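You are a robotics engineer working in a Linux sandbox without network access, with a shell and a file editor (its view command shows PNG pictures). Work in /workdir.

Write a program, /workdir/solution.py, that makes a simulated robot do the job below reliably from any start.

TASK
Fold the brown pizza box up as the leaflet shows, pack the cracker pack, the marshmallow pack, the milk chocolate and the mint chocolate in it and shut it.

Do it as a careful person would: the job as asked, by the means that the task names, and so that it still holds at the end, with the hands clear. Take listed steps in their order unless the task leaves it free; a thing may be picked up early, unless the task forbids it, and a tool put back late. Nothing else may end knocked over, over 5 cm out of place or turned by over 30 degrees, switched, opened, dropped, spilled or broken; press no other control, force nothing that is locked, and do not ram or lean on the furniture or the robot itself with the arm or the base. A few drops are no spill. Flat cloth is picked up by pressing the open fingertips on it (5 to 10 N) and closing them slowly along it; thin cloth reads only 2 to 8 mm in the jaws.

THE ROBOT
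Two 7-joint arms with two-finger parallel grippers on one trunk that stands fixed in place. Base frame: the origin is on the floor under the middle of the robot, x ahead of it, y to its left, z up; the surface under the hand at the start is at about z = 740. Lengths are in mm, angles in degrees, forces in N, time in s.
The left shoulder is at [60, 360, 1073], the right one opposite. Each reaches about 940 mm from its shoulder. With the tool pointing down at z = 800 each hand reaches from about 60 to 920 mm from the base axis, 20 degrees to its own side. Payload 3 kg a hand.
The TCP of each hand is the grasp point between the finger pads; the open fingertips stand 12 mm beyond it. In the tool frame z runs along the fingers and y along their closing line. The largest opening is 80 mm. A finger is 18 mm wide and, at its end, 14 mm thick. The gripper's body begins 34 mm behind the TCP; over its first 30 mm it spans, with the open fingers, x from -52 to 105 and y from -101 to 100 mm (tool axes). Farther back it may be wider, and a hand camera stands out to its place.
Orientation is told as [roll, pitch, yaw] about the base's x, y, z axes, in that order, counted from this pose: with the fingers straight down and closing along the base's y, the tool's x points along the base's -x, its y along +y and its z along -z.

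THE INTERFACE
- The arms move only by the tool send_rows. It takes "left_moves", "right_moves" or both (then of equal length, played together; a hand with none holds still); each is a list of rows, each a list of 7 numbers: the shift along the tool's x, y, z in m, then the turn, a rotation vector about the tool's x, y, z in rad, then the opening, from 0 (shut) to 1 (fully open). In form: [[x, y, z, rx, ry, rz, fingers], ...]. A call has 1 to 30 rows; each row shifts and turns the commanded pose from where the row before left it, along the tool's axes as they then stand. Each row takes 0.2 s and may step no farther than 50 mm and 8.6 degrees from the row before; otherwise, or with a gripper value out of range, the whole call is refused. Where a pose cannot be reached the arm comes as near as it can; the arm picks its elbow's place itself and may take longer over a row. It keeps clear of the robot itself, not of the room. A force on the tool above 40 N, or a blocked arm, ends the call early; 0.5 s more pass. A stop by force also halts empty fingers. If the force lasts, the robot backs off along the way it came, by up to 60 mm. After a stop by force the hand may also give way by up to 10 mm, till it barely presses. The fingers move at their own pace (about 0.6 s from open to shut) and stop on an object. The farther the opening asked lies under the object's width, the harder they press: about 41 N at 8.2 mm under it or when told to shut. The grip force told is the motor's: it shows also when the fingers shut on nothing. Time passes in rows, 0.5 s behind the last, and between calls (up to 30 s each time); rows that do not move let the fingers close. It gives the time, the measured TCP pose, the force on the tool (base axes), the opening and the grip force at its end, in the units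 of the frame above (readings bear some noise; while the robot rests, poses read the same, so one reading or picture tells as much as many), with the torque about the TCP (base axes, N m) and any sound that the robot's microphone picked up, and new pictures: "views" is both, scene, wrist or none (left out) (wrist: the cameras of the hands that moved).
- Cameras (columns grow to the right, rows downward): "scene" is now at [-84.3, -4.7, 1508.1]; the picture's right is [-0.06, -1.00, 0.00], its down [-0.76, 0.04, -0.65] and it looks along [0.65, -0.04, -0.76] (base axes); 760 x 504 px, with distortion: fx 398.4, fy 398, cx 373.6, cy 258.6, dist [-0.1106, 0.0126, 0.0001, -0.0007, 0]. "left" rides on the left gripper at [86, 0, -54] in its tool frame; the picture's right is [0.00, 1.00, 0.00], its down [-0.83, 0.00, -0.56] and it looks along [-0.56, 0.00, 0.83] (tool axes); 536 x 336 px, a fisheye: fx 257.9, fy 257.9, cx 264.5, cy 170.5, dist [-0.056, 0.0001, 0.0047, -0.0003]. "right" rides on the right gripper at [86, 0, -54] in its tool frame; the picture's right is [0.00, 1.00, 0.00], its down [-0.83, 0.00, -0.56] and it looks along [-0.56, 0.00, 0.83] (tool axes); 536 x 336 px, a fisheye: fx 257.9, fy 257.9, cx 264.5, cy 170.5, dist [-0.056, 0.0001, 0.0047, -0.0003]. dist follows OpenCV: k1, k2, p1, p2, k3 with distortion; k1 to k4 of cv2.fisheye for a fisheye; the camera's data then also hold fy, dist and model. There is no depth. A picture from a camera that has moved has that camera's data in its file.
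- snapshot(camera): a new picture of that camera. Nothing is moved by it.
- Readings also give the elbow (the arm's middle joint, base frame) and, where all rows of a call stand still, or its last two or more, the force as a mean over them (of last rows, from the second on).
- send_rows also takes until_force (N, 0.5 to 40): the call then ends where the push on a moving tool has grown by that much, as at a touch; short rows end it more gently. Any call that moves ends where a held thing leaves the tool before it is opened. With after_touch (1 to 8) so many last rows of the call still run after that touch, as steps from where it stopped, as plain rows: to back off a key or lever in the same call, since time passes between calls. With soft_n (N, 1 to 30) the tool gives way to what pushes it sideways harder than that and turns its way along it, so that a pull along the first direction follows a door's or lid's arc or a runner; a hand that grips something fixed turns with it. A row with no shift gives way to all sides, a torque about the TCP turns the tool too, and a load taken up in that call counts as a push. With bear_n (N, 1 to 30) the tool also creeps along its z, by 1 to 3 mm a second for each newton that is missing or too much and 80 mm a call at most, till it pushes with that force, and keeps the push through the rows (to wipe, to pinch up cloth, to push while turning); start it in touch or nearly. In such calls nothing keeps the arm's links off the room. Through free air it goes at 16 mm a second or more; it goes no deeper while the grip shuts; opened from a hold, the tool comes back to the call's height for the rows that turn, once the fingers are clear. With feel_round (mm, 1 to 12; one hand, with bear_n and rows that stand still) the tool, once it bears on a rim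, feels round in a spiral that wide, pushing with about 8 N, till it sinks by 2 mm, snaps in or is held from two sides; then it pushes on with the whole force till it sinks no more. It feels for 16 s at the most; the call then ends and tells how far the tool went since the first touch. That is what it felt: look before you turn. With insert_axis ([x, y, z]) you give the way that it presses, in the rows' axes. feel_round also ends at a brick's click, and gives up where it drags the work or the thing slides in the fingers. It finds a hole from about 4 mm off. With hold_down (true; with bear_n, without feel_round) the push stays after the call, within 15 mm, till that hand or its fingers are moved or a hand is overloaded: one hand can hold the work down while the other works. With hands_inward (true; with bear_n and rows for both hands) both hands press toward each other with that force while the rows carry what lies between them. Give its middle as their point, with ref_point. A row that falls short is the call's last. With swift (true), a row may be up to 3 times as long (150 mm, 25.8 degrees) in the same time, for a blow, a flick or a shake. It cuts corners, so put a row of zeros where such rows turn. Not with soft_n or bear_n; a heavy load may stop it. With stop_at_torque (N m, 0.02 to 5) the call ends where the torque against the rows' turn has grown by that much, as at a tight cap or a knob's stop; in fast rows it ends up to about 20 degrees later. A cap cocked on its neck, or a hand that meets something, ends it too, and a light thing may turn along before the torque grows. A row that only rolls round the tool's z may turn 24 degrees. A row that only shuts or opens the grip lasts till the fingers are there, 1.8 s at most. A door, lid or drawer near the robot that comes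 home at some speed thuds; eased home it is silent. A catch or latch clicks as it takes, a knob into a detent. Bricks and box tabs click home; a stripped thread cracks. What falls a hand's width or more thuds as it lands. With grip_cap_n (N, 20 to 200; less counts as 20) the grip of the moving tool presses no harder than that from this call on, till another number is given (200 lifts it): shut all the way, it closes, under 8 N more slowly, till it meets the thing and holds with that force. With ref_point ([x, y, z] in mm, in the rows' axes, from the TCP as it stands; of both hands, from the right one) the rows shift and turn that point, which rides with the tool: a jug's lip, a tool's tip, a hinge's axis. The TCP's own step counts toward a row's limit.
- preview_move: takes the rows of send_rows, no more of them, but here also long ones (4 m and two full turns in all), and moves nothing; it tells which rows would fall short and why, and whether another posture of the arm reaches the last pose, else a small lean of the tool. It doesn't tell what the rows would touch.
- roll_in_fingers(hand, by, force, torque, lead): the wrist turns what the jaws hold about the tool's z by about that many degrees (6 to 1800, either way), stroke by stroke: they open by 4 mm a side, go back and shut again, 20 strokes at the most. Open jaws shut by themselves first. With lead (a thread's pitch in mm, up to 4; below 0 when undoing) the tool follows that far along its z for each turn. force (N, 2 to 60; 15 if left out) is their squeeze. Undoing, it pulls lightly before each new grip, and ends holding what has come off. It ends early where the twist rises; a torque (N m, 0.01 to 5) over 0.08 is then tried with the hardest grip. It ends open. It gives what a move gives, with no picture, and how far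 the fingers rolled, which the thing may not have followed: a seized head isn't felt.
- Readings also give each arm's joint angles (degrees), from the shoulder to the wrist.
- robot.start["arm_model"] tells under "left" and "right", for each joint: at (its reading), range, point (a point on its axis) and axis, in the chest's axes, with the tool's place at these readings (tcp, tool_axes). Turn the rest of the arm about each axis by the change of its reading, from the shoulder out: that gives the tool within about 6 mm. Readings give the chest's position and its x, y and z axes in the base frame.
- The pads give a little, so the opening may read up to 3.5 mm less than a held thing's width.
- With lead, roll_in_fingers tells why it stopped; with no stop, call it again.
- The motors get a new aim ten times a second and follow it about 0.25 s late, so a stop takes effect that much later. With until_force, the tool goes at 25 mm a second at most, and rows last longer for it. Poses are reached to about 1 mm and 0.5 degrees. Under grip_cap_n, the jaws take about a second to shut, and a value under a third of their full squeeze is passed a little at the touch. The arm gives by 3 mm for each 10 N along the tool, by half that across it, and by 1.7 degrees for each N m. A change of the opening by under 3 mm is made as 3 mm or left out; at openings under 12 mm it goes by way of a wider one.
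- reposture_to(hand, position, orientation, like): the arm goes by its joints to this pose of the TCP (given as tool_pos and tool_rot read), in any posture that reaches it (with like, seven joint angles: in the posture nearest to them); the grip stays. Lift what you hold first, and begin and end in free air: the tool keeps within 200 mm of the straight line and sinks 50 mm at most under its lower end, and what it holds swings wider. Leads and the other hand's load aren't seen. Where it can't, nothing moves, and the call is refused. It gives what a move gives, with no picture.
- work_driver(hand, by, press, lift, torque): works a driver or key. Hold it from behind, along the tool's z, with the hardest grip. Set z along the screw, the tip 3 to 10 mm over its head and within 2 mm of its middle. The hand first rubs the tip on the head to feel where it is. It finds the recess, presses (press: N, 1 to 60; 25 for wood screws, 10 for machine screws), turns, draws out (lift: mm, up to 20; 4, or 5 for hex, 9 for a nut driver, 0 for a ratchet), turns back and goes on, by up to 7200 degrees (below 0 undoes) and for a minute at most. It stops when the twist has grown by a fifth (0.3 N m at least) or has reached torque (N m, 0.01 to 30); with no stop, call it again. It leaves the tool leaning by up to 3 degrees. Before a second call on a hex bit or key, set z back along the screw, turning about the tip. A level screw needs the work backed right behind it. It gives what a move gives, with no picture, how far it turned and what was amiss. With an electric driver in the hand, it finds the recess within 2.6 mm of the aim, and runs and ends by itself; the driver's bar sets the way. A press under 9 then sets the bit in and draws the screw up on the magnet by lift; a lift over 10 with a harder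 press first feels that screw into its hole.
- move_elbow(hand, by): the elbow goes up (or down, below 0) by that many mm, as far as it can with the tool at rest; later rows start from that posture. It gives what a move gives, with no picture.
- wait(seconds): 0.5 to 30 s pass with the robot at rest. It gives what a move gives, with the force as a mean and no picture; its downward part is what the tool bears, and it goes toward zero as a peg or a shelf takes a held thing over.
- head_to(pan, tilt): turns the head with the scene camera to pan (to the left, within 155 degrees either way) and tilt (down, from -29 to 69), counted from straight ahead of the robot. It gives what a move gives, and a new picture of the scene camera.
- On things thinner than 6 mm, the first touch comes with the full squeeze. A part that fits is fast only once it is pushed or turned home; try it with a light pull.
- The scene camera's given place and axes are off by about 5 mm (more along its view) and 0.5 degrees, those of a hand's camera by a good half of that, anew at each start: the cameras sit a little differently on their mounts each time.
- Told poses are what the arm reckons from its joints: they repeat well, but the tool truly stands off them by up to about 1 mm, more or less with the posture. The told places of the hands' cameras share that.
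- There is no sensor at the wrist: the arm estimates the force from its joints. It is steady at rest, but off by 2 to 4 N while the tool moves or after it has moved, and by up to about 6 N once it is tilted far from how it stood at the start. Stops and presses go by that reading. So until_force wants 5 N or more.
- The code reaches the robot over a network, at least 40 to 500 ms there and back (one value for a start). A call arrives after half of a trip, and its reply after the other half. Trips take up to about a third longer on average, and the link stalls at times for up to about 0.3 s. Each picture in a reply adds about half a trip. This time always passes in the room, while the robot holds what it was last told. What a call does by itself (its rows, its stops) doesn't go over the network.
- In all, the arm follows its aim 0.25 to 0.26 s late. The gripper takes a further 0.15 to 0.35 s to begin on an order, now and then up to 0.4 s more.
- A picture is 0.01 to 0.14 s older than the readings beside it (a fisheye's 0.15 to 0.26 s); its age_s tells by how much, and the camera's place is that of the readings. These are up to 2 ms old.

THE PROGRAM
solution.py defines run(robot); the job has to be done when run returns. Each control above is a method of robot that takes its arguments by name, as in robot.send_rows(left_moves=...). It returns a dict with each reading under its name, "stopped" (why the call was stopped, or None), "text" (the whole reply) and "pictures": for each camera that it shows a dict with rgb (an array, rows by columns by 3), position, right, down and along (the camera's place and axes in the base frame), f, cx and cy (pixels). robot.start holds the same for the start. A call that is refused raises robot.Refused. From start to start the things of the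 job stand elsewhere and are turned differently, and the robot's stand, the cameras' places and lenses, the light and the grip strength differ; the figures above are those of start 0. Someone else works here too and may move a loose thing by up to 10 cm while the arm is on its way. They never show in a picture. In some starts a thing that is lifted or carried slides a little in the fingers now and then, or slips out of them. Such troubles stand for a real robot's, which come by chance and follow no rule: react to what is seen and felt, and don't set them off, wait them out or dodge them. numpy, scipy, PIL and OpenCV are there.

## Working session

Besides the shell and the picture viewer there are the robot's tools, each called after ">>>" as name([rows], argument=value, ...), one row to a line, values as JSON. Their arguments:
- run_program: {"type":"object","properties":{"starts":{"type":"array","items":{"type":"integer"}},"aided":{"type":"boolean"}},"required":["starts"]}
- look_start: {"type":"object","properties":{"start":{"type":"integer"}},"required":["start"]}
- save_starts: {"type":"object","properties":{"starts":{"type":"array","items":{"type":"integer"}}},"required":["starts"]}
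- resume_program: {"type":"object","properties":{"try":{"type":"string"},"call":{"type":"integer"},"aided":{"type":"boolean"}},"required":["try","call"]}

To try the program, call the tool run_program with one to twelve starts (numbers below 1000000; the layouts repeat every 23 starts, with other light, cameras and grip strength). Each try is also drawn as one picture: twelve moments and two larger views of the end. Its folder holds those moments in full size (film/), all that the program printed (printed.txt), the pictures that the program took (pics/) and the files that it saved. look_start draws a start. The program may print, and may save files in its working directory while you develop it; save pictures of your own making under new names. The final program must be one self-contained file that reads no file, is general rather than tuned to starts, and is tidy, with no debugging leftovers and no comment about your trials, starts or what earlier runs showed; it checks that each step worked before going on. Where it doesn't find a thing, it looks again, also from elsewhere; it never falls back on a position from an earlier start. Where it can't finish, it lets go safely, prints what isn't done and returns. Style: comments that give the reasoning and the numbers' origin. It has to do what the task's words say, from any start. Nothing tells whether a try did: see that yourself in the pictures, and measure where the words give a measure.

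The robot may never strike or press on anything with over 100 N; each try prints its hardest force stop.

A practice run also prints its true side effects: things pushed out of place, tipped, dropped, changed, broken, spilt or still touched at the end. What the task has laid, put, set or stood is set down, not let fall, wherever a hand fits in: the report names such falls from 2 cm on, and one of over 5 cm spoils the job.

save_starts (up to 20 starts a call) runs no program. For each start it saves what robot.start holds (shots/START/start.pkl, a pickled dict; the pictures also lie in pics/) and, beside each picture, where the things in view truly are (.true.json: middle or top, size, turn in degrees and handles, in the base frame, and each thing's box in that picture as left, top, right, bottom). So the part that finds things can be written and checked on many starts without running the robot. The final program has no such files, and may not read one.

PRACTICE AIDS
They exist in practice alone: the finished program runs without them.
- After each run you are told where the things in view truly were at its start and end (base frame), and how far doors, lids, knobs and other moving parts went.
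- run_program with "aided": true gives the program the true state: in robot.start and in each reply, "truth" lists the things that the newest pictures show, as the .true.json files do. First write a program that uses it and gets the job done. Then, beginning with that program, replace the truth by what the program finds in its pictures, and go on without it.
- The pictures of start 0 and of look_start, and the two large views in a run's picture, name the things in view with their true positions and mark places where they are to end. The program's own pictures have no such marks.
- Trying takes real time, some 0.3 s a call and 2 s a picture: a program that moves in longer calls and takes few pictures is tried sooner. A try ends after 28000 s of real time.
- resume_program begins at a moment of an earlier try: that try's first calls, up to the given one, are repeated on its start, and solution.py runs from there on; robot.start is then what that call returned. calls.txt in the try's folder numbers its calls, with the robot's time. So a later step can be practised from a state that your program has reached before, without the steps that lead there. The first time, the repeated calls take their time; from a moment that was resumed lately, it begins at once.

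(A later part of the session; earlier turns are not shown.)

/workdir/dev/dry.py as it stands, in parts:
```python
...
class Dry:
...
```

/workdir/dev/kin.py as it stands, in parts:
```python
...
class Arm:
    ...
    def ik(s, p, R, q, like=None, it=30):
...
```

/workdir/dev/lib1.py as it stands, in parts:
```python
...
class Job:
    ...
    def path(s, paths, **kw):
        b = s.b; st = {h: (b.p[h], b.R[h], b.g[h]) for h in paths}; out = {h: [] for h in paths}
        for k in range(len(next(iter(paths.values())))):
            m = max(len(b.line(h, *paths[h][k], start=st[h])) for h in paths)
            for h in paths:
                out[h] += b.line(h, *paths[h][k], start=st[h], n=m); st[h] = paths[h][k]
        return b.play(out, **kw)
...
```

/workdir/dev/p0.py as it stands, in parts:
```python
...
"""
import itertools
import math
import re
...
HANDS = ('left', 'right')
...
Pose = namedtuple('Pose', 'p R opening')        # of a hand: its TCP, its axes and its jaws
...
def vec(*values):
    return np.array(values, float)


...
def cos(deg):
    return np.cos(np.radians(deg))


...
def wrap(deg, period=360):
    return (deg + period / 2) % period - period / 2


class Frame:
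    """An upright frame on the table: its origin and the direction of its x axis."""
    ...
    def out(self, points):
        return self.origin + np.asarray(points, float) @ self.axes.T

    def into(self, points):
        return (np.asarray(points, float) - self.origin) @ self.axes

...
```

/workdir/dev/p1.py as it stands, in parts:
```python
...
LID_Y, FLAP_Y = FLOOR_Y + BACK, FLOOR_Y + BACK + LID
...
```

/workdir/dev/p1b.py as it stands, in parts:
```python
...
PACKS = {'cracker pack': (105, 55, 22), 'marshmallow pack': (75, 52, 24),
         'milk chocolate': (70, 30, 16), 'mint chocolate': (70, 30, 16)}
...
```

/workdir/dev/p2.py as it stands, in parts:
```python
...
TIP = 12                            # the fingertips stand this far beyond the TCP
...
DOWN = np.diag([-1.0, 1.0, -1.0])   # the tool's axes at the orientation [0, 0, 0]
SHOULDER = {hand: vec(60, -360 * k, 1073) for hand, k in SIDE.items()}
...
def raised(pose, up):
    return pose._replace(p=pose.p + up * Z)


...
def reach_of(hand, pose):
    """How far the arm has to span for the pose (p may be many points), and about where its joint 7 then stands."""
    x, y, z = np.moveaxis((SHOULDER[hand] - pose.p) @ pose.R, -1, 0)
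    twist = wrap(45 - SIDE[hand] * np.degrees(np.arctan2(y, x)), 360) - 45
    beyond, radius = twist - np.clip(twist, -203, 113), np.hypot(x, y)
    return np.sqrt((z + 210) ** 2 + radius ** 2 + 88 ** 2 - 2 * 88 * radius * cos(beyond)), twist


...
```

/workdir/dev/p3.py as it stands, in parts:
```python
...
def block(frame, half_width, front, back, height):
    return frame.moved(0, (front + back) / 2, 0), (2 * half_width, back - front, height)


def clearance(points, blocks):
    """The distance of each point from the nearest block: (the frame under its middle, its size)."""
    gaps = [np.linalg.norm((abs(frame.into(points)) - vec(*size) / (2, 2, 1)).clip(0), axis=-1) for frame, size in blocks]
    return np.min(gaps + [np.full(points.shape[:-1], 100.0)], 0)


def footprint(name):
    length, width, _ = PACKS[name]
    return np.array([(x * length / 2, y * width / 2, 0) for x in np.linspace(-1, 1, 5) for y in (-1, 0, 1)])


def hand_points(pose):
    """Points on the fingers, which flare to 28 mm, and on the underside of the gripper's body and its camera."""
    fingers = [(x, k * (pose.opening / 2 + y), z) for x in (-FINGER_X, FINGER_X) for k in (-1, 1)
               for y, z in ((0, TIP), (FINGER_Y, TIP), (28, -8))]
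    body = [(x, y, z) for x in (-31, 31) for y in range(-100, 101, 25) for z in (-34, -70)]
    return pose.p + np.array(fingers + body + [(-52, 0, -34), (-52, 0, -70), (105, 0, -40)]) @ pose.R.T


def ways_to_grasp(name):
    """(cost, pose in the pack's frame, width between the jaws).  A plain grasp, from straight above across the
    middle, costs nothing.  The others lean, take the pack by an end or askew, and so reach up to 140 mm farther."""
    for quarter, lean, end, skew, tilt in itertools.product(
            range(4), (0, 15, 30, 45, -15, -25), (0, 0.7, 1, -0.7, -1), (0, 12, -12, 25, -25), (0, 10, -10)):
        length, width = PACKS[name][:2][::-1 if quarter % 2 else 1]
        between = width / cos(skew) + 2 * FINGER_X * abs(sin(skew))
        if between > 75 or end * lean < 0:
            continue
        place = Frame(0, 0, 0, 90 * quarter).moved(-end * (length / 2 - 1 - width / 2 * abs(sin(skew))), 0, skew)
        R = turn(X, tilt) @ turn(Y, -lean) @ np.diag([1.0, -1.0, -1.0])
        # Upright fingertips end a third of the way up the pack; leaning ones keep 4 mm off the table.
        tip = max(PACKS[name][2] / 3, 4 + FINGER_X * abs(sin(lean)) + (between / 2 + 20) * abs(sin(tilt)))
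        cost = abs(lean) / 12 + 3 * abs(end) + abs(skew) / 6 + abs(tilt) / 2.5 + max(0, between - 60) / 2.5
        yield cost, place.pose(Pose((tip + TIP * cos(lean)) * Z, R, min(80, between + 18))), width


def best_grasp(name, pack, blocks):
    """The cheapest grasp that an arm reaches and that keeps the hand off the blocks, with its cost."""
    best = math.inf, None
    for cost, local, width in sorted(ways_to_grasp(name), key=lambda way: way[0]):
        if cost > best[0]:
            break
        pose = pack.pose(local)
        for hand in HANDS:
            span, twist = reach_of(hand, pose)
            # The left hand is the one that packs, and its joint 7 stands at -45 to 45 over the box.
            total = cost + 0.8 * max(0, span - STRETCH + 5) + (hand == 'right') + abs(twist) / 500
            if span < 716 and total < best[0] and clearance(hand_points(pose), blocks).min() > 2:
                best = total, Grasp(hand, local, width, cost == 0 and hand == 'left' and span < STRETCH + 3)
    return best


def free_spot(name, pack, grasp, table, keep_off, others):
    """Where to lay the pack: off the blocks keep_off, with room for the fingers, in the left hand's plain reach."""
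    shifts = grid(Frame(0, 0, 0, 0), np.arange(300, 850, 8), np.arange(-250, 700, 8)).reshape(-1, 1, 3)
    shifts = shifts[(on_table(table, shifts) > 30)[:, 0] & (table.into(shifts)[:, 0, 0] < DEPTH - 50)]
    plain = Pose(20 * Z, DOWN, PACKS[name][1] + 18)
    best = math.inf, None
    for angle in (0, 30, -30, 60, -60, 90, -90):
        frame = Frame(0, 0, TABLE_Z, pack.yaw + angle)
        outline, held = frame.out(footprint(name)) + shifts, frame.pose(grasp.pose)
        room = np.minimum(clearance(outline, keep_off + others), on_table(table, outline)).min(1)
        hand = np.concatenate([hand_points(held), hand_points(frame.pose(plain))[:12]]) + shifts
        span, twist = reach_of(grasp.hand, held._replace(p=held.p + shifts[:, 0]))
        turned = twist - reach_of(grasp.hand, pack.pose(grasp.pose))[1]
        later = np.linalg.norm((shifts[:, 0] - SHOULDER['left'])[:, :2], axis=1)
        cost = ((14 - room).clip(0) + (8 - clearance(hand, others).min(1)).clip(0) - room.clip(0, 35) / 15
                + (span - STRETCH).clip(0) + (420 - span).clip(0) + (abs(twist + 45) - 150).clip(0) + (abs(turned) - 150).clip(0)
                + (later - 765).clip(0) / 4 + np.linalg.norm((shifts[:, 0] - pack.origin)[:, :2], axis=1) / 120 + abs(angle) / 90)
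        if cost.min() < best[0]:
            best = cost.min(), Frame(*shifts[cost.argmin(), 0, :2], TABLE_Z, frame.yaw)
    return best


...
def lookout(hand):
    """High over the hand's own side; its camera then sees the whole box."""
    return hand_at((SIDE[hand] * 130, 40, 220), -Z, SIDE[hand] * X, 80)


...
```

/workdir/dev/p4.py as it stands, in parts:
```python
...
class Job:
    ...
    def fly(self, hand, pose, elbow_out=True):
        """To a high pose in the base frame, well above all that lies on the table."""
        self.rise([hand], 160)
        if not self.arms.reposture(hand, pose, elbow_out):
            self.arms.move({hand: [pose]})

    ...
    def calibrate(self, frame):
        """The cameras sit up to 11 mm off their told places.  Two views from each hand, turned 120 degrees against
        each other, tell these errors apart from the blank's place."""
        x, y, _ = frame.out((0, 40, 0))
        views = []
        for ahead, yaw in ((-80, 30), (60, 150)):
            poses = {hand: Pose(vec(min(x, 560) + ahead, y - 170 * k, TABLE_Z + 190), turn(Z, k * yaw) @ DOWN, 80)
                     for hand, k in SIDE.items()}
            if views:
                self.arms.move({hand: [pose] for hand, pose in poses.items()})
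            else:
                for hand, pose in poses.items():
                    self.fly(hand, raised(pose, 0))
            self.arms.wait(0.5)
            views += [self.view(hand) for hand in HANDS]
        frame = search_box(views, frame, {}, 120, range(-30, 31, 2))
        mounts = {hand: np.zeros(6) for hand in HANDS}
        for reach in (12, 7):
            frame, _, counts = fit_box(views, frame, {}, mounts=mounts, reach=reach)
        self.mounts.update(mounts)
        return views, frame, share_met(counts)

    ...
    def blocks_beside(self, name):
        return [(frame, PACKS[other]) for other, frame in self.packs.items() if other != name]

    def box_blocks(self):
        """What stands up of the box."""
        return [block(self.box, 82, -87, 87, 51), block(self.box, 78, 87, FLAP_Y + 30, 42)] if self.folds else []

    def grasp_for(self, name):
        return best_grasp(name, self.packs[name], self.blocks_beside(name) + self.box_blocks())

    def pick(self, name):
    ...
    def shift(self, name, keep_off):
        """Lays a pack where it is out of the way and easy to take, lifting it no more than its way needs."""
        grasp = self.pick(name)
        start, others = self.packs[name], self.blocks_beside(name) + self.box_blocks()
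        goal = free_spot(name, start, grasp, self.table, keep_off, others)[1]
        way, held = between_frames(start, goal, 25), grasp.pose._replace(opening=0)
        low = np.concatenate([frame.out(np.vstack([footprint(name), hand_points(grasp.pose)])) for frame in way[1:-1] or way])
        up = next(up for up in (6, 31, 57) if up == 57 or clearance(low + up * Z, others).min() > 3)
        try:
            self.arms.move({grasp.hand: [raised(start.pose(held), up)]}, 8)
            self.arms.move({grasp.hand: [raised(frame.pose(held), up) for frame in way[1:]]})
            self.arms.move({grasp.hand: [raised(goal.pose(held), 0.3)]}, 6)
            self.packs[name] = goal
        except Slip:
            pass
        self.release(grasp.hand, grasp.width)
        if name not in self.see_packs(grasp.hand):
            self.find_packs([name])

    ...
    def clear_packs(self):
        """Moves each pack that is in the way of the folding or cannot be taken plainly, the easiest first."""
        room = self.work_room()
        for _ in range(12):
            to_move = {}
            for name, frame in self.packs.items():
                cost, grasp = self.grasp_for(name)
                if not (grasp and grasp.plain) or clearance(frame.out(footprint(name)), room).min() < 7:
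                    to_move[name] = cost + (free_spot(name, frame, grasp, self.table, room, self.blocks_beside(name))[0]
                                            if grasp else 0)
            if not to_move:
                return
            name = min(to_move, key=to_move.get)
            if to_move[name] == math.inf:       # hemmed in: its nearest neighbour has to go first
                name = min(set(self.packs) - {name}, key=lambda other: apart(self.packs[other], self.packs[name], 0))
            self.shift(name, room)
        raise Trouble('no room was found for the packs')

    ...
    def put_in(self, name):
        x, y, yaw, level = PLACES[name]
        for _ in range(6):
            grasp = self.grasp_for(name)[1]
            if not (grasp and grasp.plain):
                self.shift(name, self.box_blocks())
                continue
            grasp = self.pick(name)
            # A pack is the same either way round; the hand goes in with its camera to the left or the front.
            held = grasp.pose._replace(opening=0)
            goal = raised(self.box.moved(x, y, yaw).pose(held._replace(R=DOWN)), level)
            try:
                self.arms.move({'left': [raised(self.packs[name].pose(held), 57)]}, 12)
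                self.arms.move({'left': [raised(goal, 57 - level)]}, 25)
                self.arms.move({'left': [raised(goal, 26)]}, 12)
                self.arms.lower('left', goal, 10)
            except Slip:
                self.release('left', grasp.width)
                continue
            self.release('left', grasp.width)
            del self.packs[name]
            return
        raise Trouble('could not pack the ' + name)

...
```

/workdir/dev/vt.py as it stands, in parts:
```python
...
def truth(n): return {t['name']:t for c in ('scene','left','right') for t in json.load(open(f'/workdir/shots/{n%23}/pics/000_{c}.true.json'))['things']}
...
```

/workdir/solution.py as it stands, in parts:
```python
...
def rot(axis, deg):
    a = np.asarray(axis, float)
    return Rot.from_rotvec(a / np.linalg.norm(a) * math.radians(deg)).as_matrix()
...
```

```bash
cd /workdir; time python3 dev/dryjob.py -v 17; grep -h "would meet" runs/*/printed.txt | head; ls runs
```

```text
>shift         t   8 gap  264 (0, 9, [[605, 199, 1069], [470, -248, 1045]]) err 0 lim 28l4 [-6, -21, 0, 146, 0, 55, -6] [-6, -21, 0, 146, 0, 55, -6]
shift          t  27 gap  281 (23, 8, [[607, 43, 860], [470, -400, 1040]]) err 0 lim 28l4 [27, 29, 0, 114, 0, 37, 56] [-6, -21, 0, 146, 0, 55, -6]
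shift          t  46 gap  306 (23, 9, [[753, 64, 914], [470, -400, 1040]]) err 0 lim 28r4 [19, 49, 0, 78, 0, 53, 42] [-6, -21, 0, 146, 0, 55, -6]
look           t  58 gap   48 (1, 8, [[492, -12, 972], [481, -272, 972]]) err 0 lim 26r4 [-24, 27, 69, 119, -31, 55, -30] [-91, 45, 105, 144, -50, 62, -39]
carry          t  75 gap  142 (15, 15, [[477, -9, 758], [466, -274, 758]]) err 0 lim 27r4 [-7, 48, 41, 116, -55, 40, -19] [-50, 52, 57, 132, -77, 45, -25]
look           t  86 gap  137 (15, 15, [[538, 24, 972], [538, -236, 972]]) err 0 lim 37r4 [-26, 28, 66, 116, -31, 56, -34] [-76, 32, 93, 134, -40, 56, -47]
raise_rims     t 133 gap   61 (10, 10, [[523, -45, 776], [523, -167, 776]]) err 0 lim 37r4 [-14, 40, 52, 118, -46, 45, -23] [-53, 35, 65, 137, -54, 40, -37]
look           t 143 gap  126 (10, 10, [[523, 12, 860], [523, -224, 860]]) err 0 lim 37r4 [-26, 28, 66, 116, -31, 56, -34] [-76, 32, 93, 134, -40, 56, -47]
turn_ears      t 171 gap   15 (10, 8, [[453, -49, 783], [593, -146, 783]]) err 0 lim 38l4 [-18, 31, 57, 135, -46, 37, -15] [-48, 40, 61, 128, -53, 44, -40]
turn_ears      t 198 gap   15 (10, 0, [[543, -49, 783], [403, -146, 783]]) err 0 lim 17r4 [-13, 45, 50, 110, -46, 49, -28] [-72, 33, 80, 154, -61, 37, -28]
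look           t 209 gap  150 (10, 10, [[538, 24, 972], [538, -236, 972]]) err 0 lim 20r4 [-26, 28, 66, 116, -31, 56, -34] [-76, 32, 93, 134, -40, 56, -47]
hold_down      t 214 gap  137 (10, 10, [[538, 24, 972], [588, -201, 936]]) err 0 lim 20r2 [-26, 28, 66, 116, -31, 56, -34] [-33, 79, 58, 92, -40, 35, -65]
lift_front     t 237 gap   58 (1, 23, [[433, -106, 847], [713, -113, 751]]) err 0 lim 20r2 [15, 24, 44, 130, -29, 36, 81] [-33, 79, 58, 92, -40, 35, -65]
crease_top     t 257 gap   31 (15, 23, [[407, -106, 801], [713, -113, 751]]) err 0 lim 20r2 [4, 35, 52, 121, -41, 43, -8] [-33, 79, 58, 92, -40, 35, -65]
roll_in        t 288 gap   69 (9, 23, [[433, -106, 852], [713, -113, 751]]) err 0 lim 20r2 [5, 39, 49, 115, -42, 45, -12] [-33, 79, 58, 92, -40, 35, -65]
>press_tabs    t 290 gap   75 (8, 8, [[433, -106, 852], [713, -113, 850]]) err 0 lim 23r2 [5, 39, 49, 115, -42, 45, -12] [-38, 70, 64, 97, -37, 40, -62]
press_tabs     t 295 gap   89 (9, 8, [[418, -106, 823], [713, -113, 850]]) err 0 lim 29r2 [5, 38, 49, 117, -42, 45, -11] [-38, 70, 64, 97, -37, 40, -62]
look           t 307 gap   67 (8, 8, [[452, -69, 892], [663, -148, 892]]) err 0 lim 29r2 [-26, 28, 66, 116, -31, 56, -34] [-76, 32, 93, 134, -40, 56, -47]
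raise_rims     t 352 gap   54 (10, 10, [[725, -49, 764], [725, -163, 764]]) err 0 lim 22l2 [1, 64, 44, 68, -44, 65, -43] [-30, 56, 53, 93, -51, 58, -50]
look           t 364 gap  101 (10, 10, [[725, -1, 860], [725, -211, 860]]) err 0 lim 37l2 [-26, 28, 66, 116, -31, 56, -34] [-76, 32, 93, 134, -40, 56, -47]
>clamp         t 366 gap  126 (15, 23, [[538, 24, 972], [728, -175, 952]]) err 0 lim 47r4 [-26, 28, 66, 116, -31, 56, -34] [-28, 49, 59, 88, -45, 68, -51]
clamp          t 371 gap   95 (16, 23, [[478, -41, 912], [728, -175, 952]]) err 0 lim 50r2 [9, 49, 43, 113, -53, 40, -4] [-28, 49, 59, 88, -45, 68, -51]
drag           t 373 gap  166 (16, 23, [[411, -110, 762], [728, -175, 952]]) err 0 lim 50r2 [12, 49, 43, 114, -54, 39, 0] [-28, 49, 59, 88, -45, 68, -51]
>raise_rims    t 376 gap  132 (16, 24, [[390, -121, 762], [779, -121, 883]]) err 0 lim 44r2 [12, 49, 43, 114, -54, 39, 0] [-8, 55, 39, 76, -40, 57, 38]
raise_rims     t 414 gap   57 (16, 29, [[390, -121, 762], [816, -121, 756]]) err 0 lim 18r2 [12, 49, 43, 114, -54, 39, 0] [-1, 69, 37, 52, -37, 69, 30]
>drag          t 416 gap  138 (16, 23, [[390, -121, 762], [699, -221, 933]]) err 0 lim 39r2 [12, 49, 43, 114, -54, 39, 0] [-30, 34, 47, 106, -35, 48, 34]
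drag           t 417 gap  138 (16, 23, [[390, -121, 762], [699, -221, 933]]) err 0 lim 50l2 [12, 49, 43, 114, -54, 39, 0] [-30, 34, 47, 106, -35, 48, 34]
>look          t 419 gap  138 (16, 23, [[390, -121, 762], [699, -221, 933]]) err 0 lim 50l2 [12, 49, 43, 114, -54, 39, 0] [-30, 34, 47, 106, -35, 48, 34]
look           t 430 gap   66 (16, 23, [[431, -78, 897], [636, -231, 946]]) err 0 lim 29r4 [-26, 27, 69, 119, -31, 55, -31] [-83, 38, 100, 139, -46, 59, -43]
put_in         t 459 gap  131 (16, 8, [[516, -121, 847], [470, -400, 1040]]) err 0 lim 28r4 [24, 39, 25, 100, -22, 45, -30] [-6, -21, 0, 146, 0, 55, -6]
put_in         t 483 gap  127 (16, 8, [[445, -121, 848], [470, -400, 1040]]) err 0 lim 28r4 [58, 30, -7, 113, 5, 38, 48] [-6, -21, 0, 146, 0, 55, -6]
put_in         t 508 gap  117 (1, 8, [[445, -121, 900], [470, -400, 1040]]) err 0 lim 28r4 [23, 37, 26, 100, -22, 47, -30] [-6, -21, 0, 146, 0, 55, -6]
shift          t 527 gap  128 (15, 9, [[516, -121, 900], [470, -400, 1040]]) err 0 lim 0l7 [-7, 27, 35, 130, -85, 19, 90] [-6, -21, 0, 146, 0, 55, -6]
shift          t 546 gap  276 (1, 8, [[532, 62, 913], [470, -400, 1040]]) err 0 lim 28r4 [37, 21, -6, 135, -16, 11, 35] [-6, -21, 0, 146, 0, 55, -6]
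put_in         t 569 gap  125 (15, 8, [[445, -121, 869], [470, -400, 1040]]) err 0 lim 28r4 [51, 27, 0, 113, 0, 40, 51] [-6, -21, 0, 146, 0, 55, -6]
look           t 580 gap   48 (0, 8, [[511, 9, 972], [511, -251, 972]]) err 0 lim 28r4 [-26, 27, 69, 119, -31, 55, -31] [-83, 38, 100, 139, -46, 59, -43]
clamp          t 585 gap  157 (10, 10, [[491, 5, 951], [511, -251, 972]]) err 0 lim 11l6 [-3, 52, 40, 137, -32, -22, -39] [-83, 38, 100, 139, -46, 59, -43]
raise_back     t 606 gap   73 (10, 8, [[390, -78, 783], [525, -121, 969]]) err 0 lim 11l6 [-3, 52, 40, 137, -32, -22, -39] [-18, 61, 55, 80, -48, 69, -48]
>lower_lid     t 608 gap  172 (9, 8, [[390, -78, 783], [728, -121, 865]]) err 0 lim 11l6 [-14, 47, 45, 144, -37, -19, -37] [-18, 61, 55, 80, -48, 69, -48]
lower_lid      t 624 gap   73 (10, 10, [[384, -44, 815], [405, -121, 903]]) err 0 lim 7l6 [-27, 52, 47, 149, -47, -22, -40] [-60, 26, 89, 151, -46, 38, -22]
tuck_flap      t 648 gap   38 (10, 0, [[578, -87, 777], [445, -121, 827]]) err 0 lim 12l2 [-26, 80, 74, 87, -43, 73, -92] [-62, 27, 91, 143, -39, 45, -31]
look           t 659 gap  120 (10, 0, [[611, 8, 860], [450, -121, 924]]) err 0 lim 20l2 [-26, 27, 69, 119, -31, 55, -31] [-83, 38, 100, 139, -46, 59, -43]
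17 t659 mil/l0>(604,86) cra/l0>(756,118) min/l2>(532,62) min/l1>(532,70)
   SHORT 41 ['right hand out of reach, approached as far as the arm can: row 12 (row 12: the arm would meet the other arm; short by 3.0 mm and 4.0 degrees)']
   SHORT 22 ['left hand out of reach, approached as far as the arm can: row 16 (row 16: the arm would meet the other arm; short by 4.0 mm and 6.0 degrees)']
   SHORT 76 ['right hand out of reach, approached as far as the arm can: row 3 (row 3: the arm would meet the other arm; short by 2.0 mm and 3.0 degrees)']
   SHORT 54 ['right hand out of reach, approached as far as the arm can: row 1 (row 1: the arm would meet the other arm; short by 5.0 mm and 8.0 degrees)']
   SHORT 54 ['right hand out of reach, approached as far as the arm can: row 1 (row 1: the arm would meet the other arm; short by 5.0 mm and 7.0 degrees)']
   SHORT 46 ['left hand out of reach, approached as far as the arm can: row 1 (row 1: the arm would meet the other arm; short by 19.0 mm and 0.0 degrees)']
   SHORT 312 ['left hand out of reach, approached as far as the arm can: row 1 (row 1: the arm would meet the other arm; short by 25.0 mm and 7.0 degrees)']
   SHORT 40 ['left hand out of reach, approached as far as the arm can: row 7 (row 7: the arm would meet the other arm; short by 4.0 mm and 1.0 degrees)']
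   SHORT 76 ['left hand out of reach, approached as far as the arm can: row 1 (row 1: the arm would meet the other arm; short by 12.0 mm and 5.0 degrees)']
   SHORT 7 ['left hand out of reach, approached as far as the arm can: row 1 (row 1: the arm would meet the other arm; short by 4.0 mm and 7.0 degrees)']
003_start0
004_start17
005_start17
006_start17
007_start17
008_start17
009_start17
010_start17
011_start17
012_start17
013_start17
014_start17
015_start17
016_start17
017_start17
018_start17
019_start17
020_start17
021_start17
022_start12
023_start17
024_start17
025_start17
026_start17
027_start17
028_start17
029_start17
030_start17
031_start17
032_start17
033_start17
034_start17
035_start17
036_start17
037_start17
038_start17
039_start17
040_start17
041_start17
043_start0
043_start11
043_start13
043_start17
043_start4
043_start6
real	0m9.986s
user	0m9.849s
sys	0m0.304s
```

```bash
cd /workdir; cat > /tmp/t.py <<'E'
import sys; sys.path.insert(0,'/workdir/dev')
import dry
exec(open('/workdir/dev/vt.py').read())
for f in ('p2','p3','p4'): exec(open(f'/workdir/dev/{f}.py').read())
R=dry.Dry(17)
box=Frame(498,-106,740,-90)
for h in HANDS:
    pose=box.pose(lookout(h)); print(h,pose.p,reach_of(h,pose))
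    for j7 in (-120,-90,-60,-30,0):
        like=np.array([-25, 30, 53, 133, -42, 36,j7],float); print(j7,R.A[h].ik(pose.p,pose.R,like,like,200))
E
python3 /tmp/t.py; grep -n "ready(" dev/e2[23].py dev/lib2.py dev/e1[1-4].py | head; head -12 runs/023_start17/joints.txt
```

```text
left [538.  24. 972.] (np.float64(508.106474739083), np.float64(-54.89550926261805))
-120 (array([-11.86,  18.97,  49.48, 116.96, -18.3 ,  51.91, -42.43]), np.float64(5.907341372570309e-13))
-90 (array([-15.67,  20.66,  53.73, 116.8 , -20.99,  52.56, -40.64]), np.float64(4.2537719614005497e-13))
-60 (array([-19.85,  23.07,  58.55, 116.55, -24.55,  53.56, -38.28]), np.float64(4.687428401686771e-13))
-30 (array([-24.14,  26.5 ,  63.77, 116.17, -29.19,  55.14, -35.26]), np.float64(4.2537719614005497e-13))
0 (array([-27.89,  30.85,  68.77, 115.67, -34.58,  57.37, -31.85]), np.float64(2.5421149729252077e-13))
right [ 538. -236.  972.] (np.float64(420.2051378572211), np.float64(-75.45722550910554))
-120 (array([-30.8 ,  -1.92,  45.28, 136.09,   1.92,  45.28, -76.87]), np.float64(3.595093471822542e-13))
-90 (array([-30.11,  -1.9 ,  44.6 , 136.09,   1.87,  45.28, -76.84]), np.float64(1.6077746776921858e-13))
-60 (array([-29.46,  -1.88,  43.95, 136.09,   1.83,  45.28, -76.81]), np.float64(1.2710574864626038e-13))
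-30 (array([-75.58,  33.81,  93.21, 133.41, -41.63,  56.74, -45.73]), np.float64(6.53081161378626e-13))
0 (array([-74.87,  38.83,  93.54, 132.84, -46.33,  59.91, -42.62]), np.float64(2.5421149729252077e-13))
dev/e22.py:6:    s.ready(h, s.corner(V(0, 230, 300), Y, 0), [-10, 40, 30, 100, -30, 50, -100])
dev/lib2.py:10:    s.ready(h, at(80, 30), LIKE); s.to({h: at(60, 30)}); s.to({h: at(0, 30)}, step=15); s.to({h: at(0, 0)}, n=2); s.rep(f"clamp {s.b.last[h + '_opening']}", h)
dev/lib2.py:84:    s.ready(h, s.corner(V(0, 230, 240), Y, 0), LIKE)
dev/e11.py:7:    for h in HH: j.ready(h, j.corner(V(SIDE[h] * 133, 25, 90), X * SIDE[h], 0), LIKE)
0 [604, 198, 1070] [12, 4, 5, 114, 0, 62, 17] [470, -248, 1045] [9, -20, 6, 144, 2, 56, 13]
2 [477, 0, 842] [-11, 35, 51, 124, -43, 41, -23] [470, -248, 1045] [9, -20, 6, 144, 2, 56, 13]
5 [477, 0, 842] [-11, 35, 51, 124, -43, 41, -23] [465, -284, 842] [-26, 7, 35, 154, -11, 21, -69]
6 [476, 0, 812] [-6, 38, 46, 122, -47, 41, -19] [466, -282, 813] [-20, 13, 27, 151, -28, 19, -55]
7 [476, -1, 760] [-1, 44, 40, 120, -52, 38, -16] [466, -282, 761] [-12, 23, 16, 148, -42, 14, -44]
8 [477, -1, 753] [0, 45, 39, 119, -53, 37, -15] [466, -283, 754] [-11, 24, 14, 147, -43, 13, -43]
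10 [477, -7, 753] [1, 45, 39, 118, -52, 38, -15] [466, -277, 754] [-10, 24, 14, 147, -43, 14, -42]
12 [477, -7, 757] [0, 45, 39, 118, -52, 38, -15] [466, -276, 759] [-10, 24, 15, 147, -42, 14, -42]
13 [517, 32, 758] [-5, 45, 39, 117, -52, 39, -19] [518, -238, 759] [-11, 29, 21, 137, -39, 21, -45]
15 [517, 32, 753] [-5, 46, 39, 117, -52, 38, -19] [518, -238, 754] [-10, 30, 20, 136, -40, 20, -44]
16 [517, 37, 753] [-5, 46, 39, 118, -52, 38, -19] [518, -244, 754] [-11, 30, 20, 137, -40, 20, -45]
17 [517, 38, 812] [-10, 38, 45, 121, -46, 41, -23] [518, -244, 813] [-18, 20, 29, 140, -30, 26, -53]
```

```bash
cd /workdir; python3 - <<'E'
import re
p=open('dev/p0.py').read()
p=p.replace("import itertools\n","import functools\nimport itertools\n")
open('dev/p0.py','w').write(p)
p=open('dev/p3.py').read()
p=p.replace('''def ways_to_grasp(name):
    """(cost, pose in the pack's frame, width between the jaws).  A plain grasp, from straight above across the
    middle, costs nothing.  The others lean, take the pack by an end or askew, and so reach up to 140 mm farther."""
''','''@functools.cache
def ways_to_grasp(name):
    """(cost, pose in the pack's frame, width between the jaws), the cheapest first.  A plain grasp, from straight above
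    across the middle, costs nothing.  The others lean, take the pack by an end or askew, and so reach 140 mm farther."""
    ways = []
''')
p=p.replace('''        yield cost, place.pose(Pose((tip + TIP * cos(lean)) * Z, R, min(80, between + 18))), width
''','''        ways.append((cost, place.pose(Pose((tip + TIP * cos(lean)) * Z, R, min(80, between + 18))), width))
    return sorted(ways, key=lambda way: way[0])
''')
p=p.replace("sorted(ways_to_grasp(name), key=lambda way: way[0]):\n        if cost","ways_to_grasp(name):\n        if cost")
p=p.replace('''def clearance(points, blocks):''','''def standing_box(frame):
    """What stands up of the box once its walls, wings and flap are folded."""
    return [block(frame, 82, -87, 87, 51), block(frame, 78, 87, FLAP_Y + 30, 42)]


def clearance(points, blocks):''')
p=p.replace('''def free_spot(name, pack, grasp, table, keep_off, others):
    """Where to lay the pack: off the blocks keep_off, with room for the fingers, in the left hand's plain reach."""''','''def free_spot(name, pack, grasp, table, keep_off, others, later):
    """Where to lay the pack: off the blocks keep_off, with room for the hand among the others, and where the left hand
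    can take it plainly among the blocks that stand later."""''')
p=p.replace('''    plain = Pose(20 * Z, DOWN, PACKS[name][1] + 18)
''','''    plain = ways_to_grasp(name)[0][1]
''')
p=p.replace('''        hand = np.concatenate([hand_points(held), hand_points(frame.pose(plain))[:12]]) + shifts
''','''        hand = np.minimum(clearance(hand_points(held) + shifts, others).min(1),
                          clearance(hand_points(frame.pose(plain)) + shifts, later).min(1))
''')
p=p.replace("later = np.linalg.norm((shifts[:, 0] - SHOULDER['left'])[:, :2], axis=1)","distance = np.linalg.norm((shifts[:, 0] - SHOULDER['left'])[:, :2], axis=1)")
p=p.replace("(8 - clearance(hand, others).min(1)).clip(0)","(8 - hand).clip(0)").replace("(later - 765)","(distance - 765)")
open('dev/p3.py','w').write(p)
p=open('dev/p4.py').read()
p=p.replace('''    def box_blocks(self):
        """What stands up of the box."""
        return [block(self.box, 82, -87, 87, 51), block(self.box, 78, 87, FLAP_Y + 30, 42)] if self.folds else []

    def grasp_for(self, name):
        return best_grasp(name, self.packs[name], self.blocks_beside(name) + self.box_blocks())
''','''    def blocks_now(self, name):
        return self.blocks_beside(name) + (standing_box(self.box) if self.folds else [])

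    def blocks_later(self, name):
        """What will be in the hand's way when the packs go in."""
        return self.blocks_now(name) if self.folds else self.blocks_beside(name) + standing_box(self.places[2])

    def grasp_for(self, name):
        return best_grasp(name, self.packs[name], self.blocks_now(name))

    def lies_handy(self, name):
        grasp = best_grasp(name, self.packs[name], self.blocks_later(name))[1]
        return grasp and grasp.plain

    def spot_for(self, name, grasp, keep_off):
        return free_spot(name, self.packs[name], grasp, self.table, keep_off, self.blocks_now(name), self.blocks_later(name))
''')
p=p.replace('''        start, others = self.packs[name], self.blocks_beside(name) + self.box_blocks()
        goal = free_spot(name, start, grasp, self.table, keep_off, others)[1]
''','''        start, goal, others = self.packs[name], self.spot_for(name, grasp, keep_off)[1], self.blocks_now(name)
''')
p=p.replace('''                cost, grasp = self.grasp_for(name)
                if not (grasp and grasp.plain) or clearance(frame.out(footprint(name)), room).min() < 7:
                    to_move[name] = cost + (free_spot(name, frame, grasp, self.table, room, self.blocks_beside(name))[0]
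                                            if grasp else 0)
''','''                if not self.lies_handy(name) or clearance(frame.out(footprint(name)), room).min() < 7:
                    cost, grasp = self.grasp_for(name)
                    to_move[name] = cost + (self.spot_for(name, grasp, room)[0] if grasp else 0)
''')
p=p.replace('''            grasp = self.grasp_for(name)[1]
            if not (grasp and grasp.plain):
                self.shift(name, self.box_blocks())
''','''            if not self.lies_handy(name):
                self.shift(name, standing_box(self.box))
''')
p=p.replace("self.fly(hand, raised(pose, 0))","self.fly(hand, pose)")
open('dev/p4.py','w').write(p)
E
cat > dev/hook.py <<'E'


# ===== development hooks (not part of the final program) =====
import pickle as _pk, time as _tm
_log = open('log.txt', 'w')
def _w(*a, show=False):
    print(*a, file=_log, flush=True)
    if show: print(*a)
def _r(v, d=0): return np.round(np.array(v, float), d).tolist() if d else np.round(np.array(v, float)).astype(int).tolist()
_NM = {'front wall': 'front', 'wall top': 'top', 'inner wall': 'inner', 'back wall': 'back', 'lid flap': 'flap'}
class _Spy:
    def __init__(s, robot):
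        s.r, s.start, s.Refused, s.n, s.t, s.truth, s.pic = robot, robot.start, robot.Refused, 0, 0, {}, 0
    def __getattr__(s, name):
        def call(**k):
            s.n += 1
            try: r = getattr(s.r, name)(**k)
            except s.Refused as e:
                _w(s.n, name, 'REFUSED', str(e)[:200], show=True); raise
            s.t = r.get('time_s', s.t)
            for t in r.get('truth') or []: s.truth[t['name']] = dict(t, at=s.n)
            if name == 'snapshot': _w(s.n, 'snapshot', k['camera']); return r
            what = ''.join(h[0].upper() + str(len(k[h + '_moves'])) for h in HANDS if h + '_moves' in k) or name + ' ' + k.get('hand', '')
            notes = [l for l in r['text'].split('\n') if 'heard' in l or 'out of reach' in l]
            j = _job[0]; loc = (lambda p: j.box.into(p)) if j and j.box else (lambda p: p); rot = (lambda f: f @ j.box.axes) if j and j.box else (lambda f: f)
            _w(s.n, f't{s.t:.0f}', what, *[f"| {_r(loc(vec(*r[h + '_tool_pos'])))} F{_r(rot(vec(*r[h + '_contact_force'])))} o{r[h + '_opening']:.1f}" for h in HANDS],
               *([_r(r[k['hand'] + '_joint angles'])] if 'hand' in k else []), r['stopped'] or '', *notes)
            if (r['stopped'] and 'until_force' not in k) or any('reach' in l for l in notes): print(s.n, _stack[-1:], (r['stopped'] or '')[:60], *[l[-75:] for l in notes])
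            return r
        return call
_job, _stack, _looks = [None], [], []
def _true_state(spy):
    T = {k: t for k, t in spy.truth.items() if t['at'] >= spy.n - 1}
    ang = {k[16:]: round(t['now']) for k, t in T.items() if k.startswith('brown pizza box ') and 'now' in t and abs(t['now']) > 2}
    return T, ang
def _wrap(name):
    f = getattr(Job, name)
    def g(self, *a, **k):
        _job[0] = self; _stack.append(name); spy = self.robot; c0 = _tm.process_time()
        _w('  ' * len(_stack) + '>>', name, *[x for x in a if isinstance(x, (str, dict)) and len(str(x)) < 40])
        try: return f(self, *a, **k)
        except Exception as e:
            _w('   !!', name, repr(e)[:150]); raise
        finally:
            _stack.pop()
            if name in ('locate', 'survey'):
                T, ang = _true_state(spy); b = T.get('brown pizza box') or spy.truth.get('brown pizza box')
                e = b and self.box and _r([*self.box.into(vec(*b['centre']))[:2], wrap(b['yaw'] - self.box.yaw)], 1)
                _w(spy.n, f't{spy.t:.0f}', _stack[:1], 'box', self.box and _r([*self.box.origin[:2], self.box.yaw]), 'err', e, 'share', round(getattr(self, 'share', 0), 2), 'true', ang, 'est', {k: round(v) for k, v in self.folds.items()})
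                _looks.append(dict(n=spy.n, step=list(_stack), box=self.box and (*self.box.origin, self.box.yaw), folds=dict(self.folds), mounts=dict(self.mounts), card=self.card, truth=T,
                                   pics=[(v.name, v.picture) for v in self.views]))
                _pk.dump(_looks, open('looks.pkl', 'wb'))
            if name in ('see_packs', 'find_packs'):
                for p, fr in self.packs.items():
                    t = spy.truth.get(p)
                    if t and t['at'] == spy.n: _w('      ', p, _r([*fr.origin[:2], fr.yaw]), 'err', _r([*fr.into(vec(*t['centre']))[:2], wrap(t['yaw'] - fr.yaw, 180)], 1), 'z', t['centre'][2])
            if not _stack: print(name, spy.n, f't{spy.t:.0f}', end='; ')
    setattr(Job, name, g)
for _n, _f in list(vars(Job).items()):
    if callable(_f) and _n not in '__init__ go go_together rise fly view blocks_beside blocks_now blocks_later grasp_for lies_handy spot_for check_pinch work_room stand_aside'.split(): _wrap(_n)
_run = run
def run(robot):
    _run(_Spy(robot))
E
cat > dev/mk.sh <<'E'
#!/bin/sh
# mk.sh [extra files]: builds solution.py
cd /workdir/dev && cat p0.py p1.py p1b.py p2.py p3.py p4.py "$@" > ../solution.py && python3 -c "import ast;ast.parse(open('../solution.py').read())" && wc -l ../solution.py
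E
chmod +x dev/mk.sh; dev/mk.sh hook.py; python3 --version; python3 -c "exec(open('solution.py').read())"; (python3 dev/dryjob.py 17 0 4 > /tmp/d1.txt 2>&1) & (python3 dev/dryjob.py 11 6 > /tmp/d2.txt 2>&1); wait; cat /tmp/d1.txt /tmp/d2.txt
```

```text
1517 ../solution.py
Python 3.13.15
17 t643 mil/l0>(604,86) cra/l0>(756,118) min/l0>(588,174) [turn_ears g15 e0 38l4] [turn_ears g15 e0 17r4]
0 t647 mar/l0>(604,174) min/l0>(692,238) cra/l1>(812,222) [turn_ears g15 e0 22l4] [turn_ears g15 e0 17r4]
4 t658 mar/l3>(812,222) cra/l7>(780,334) mil/r5>(732,126) [turn_ears g15 e0 38l4] [turn_ears g15 e0 30r4] [crease_top g20 e0 18r2] [tuck_flap g11 e0 17l2]
11 t710 min/r1>(604,70) mil/r3>(764,110) mar/l3>(804,214) cra/l7>(684,102) [shift g386 e31 0l7] cra/l2>(692,150) [shift g304 e11 0l2] [turn_ears g15 e0 38l4] [turn_ears g15 e0 17r4]
6 t650 mil/l0>(532,174) min/l0>(764,118) mar/l0>(588,278) [turn_ears g15 e0 23l4] [turn_ears g15 e0 16r4] [lower_lid g73 e0 2l6]
```

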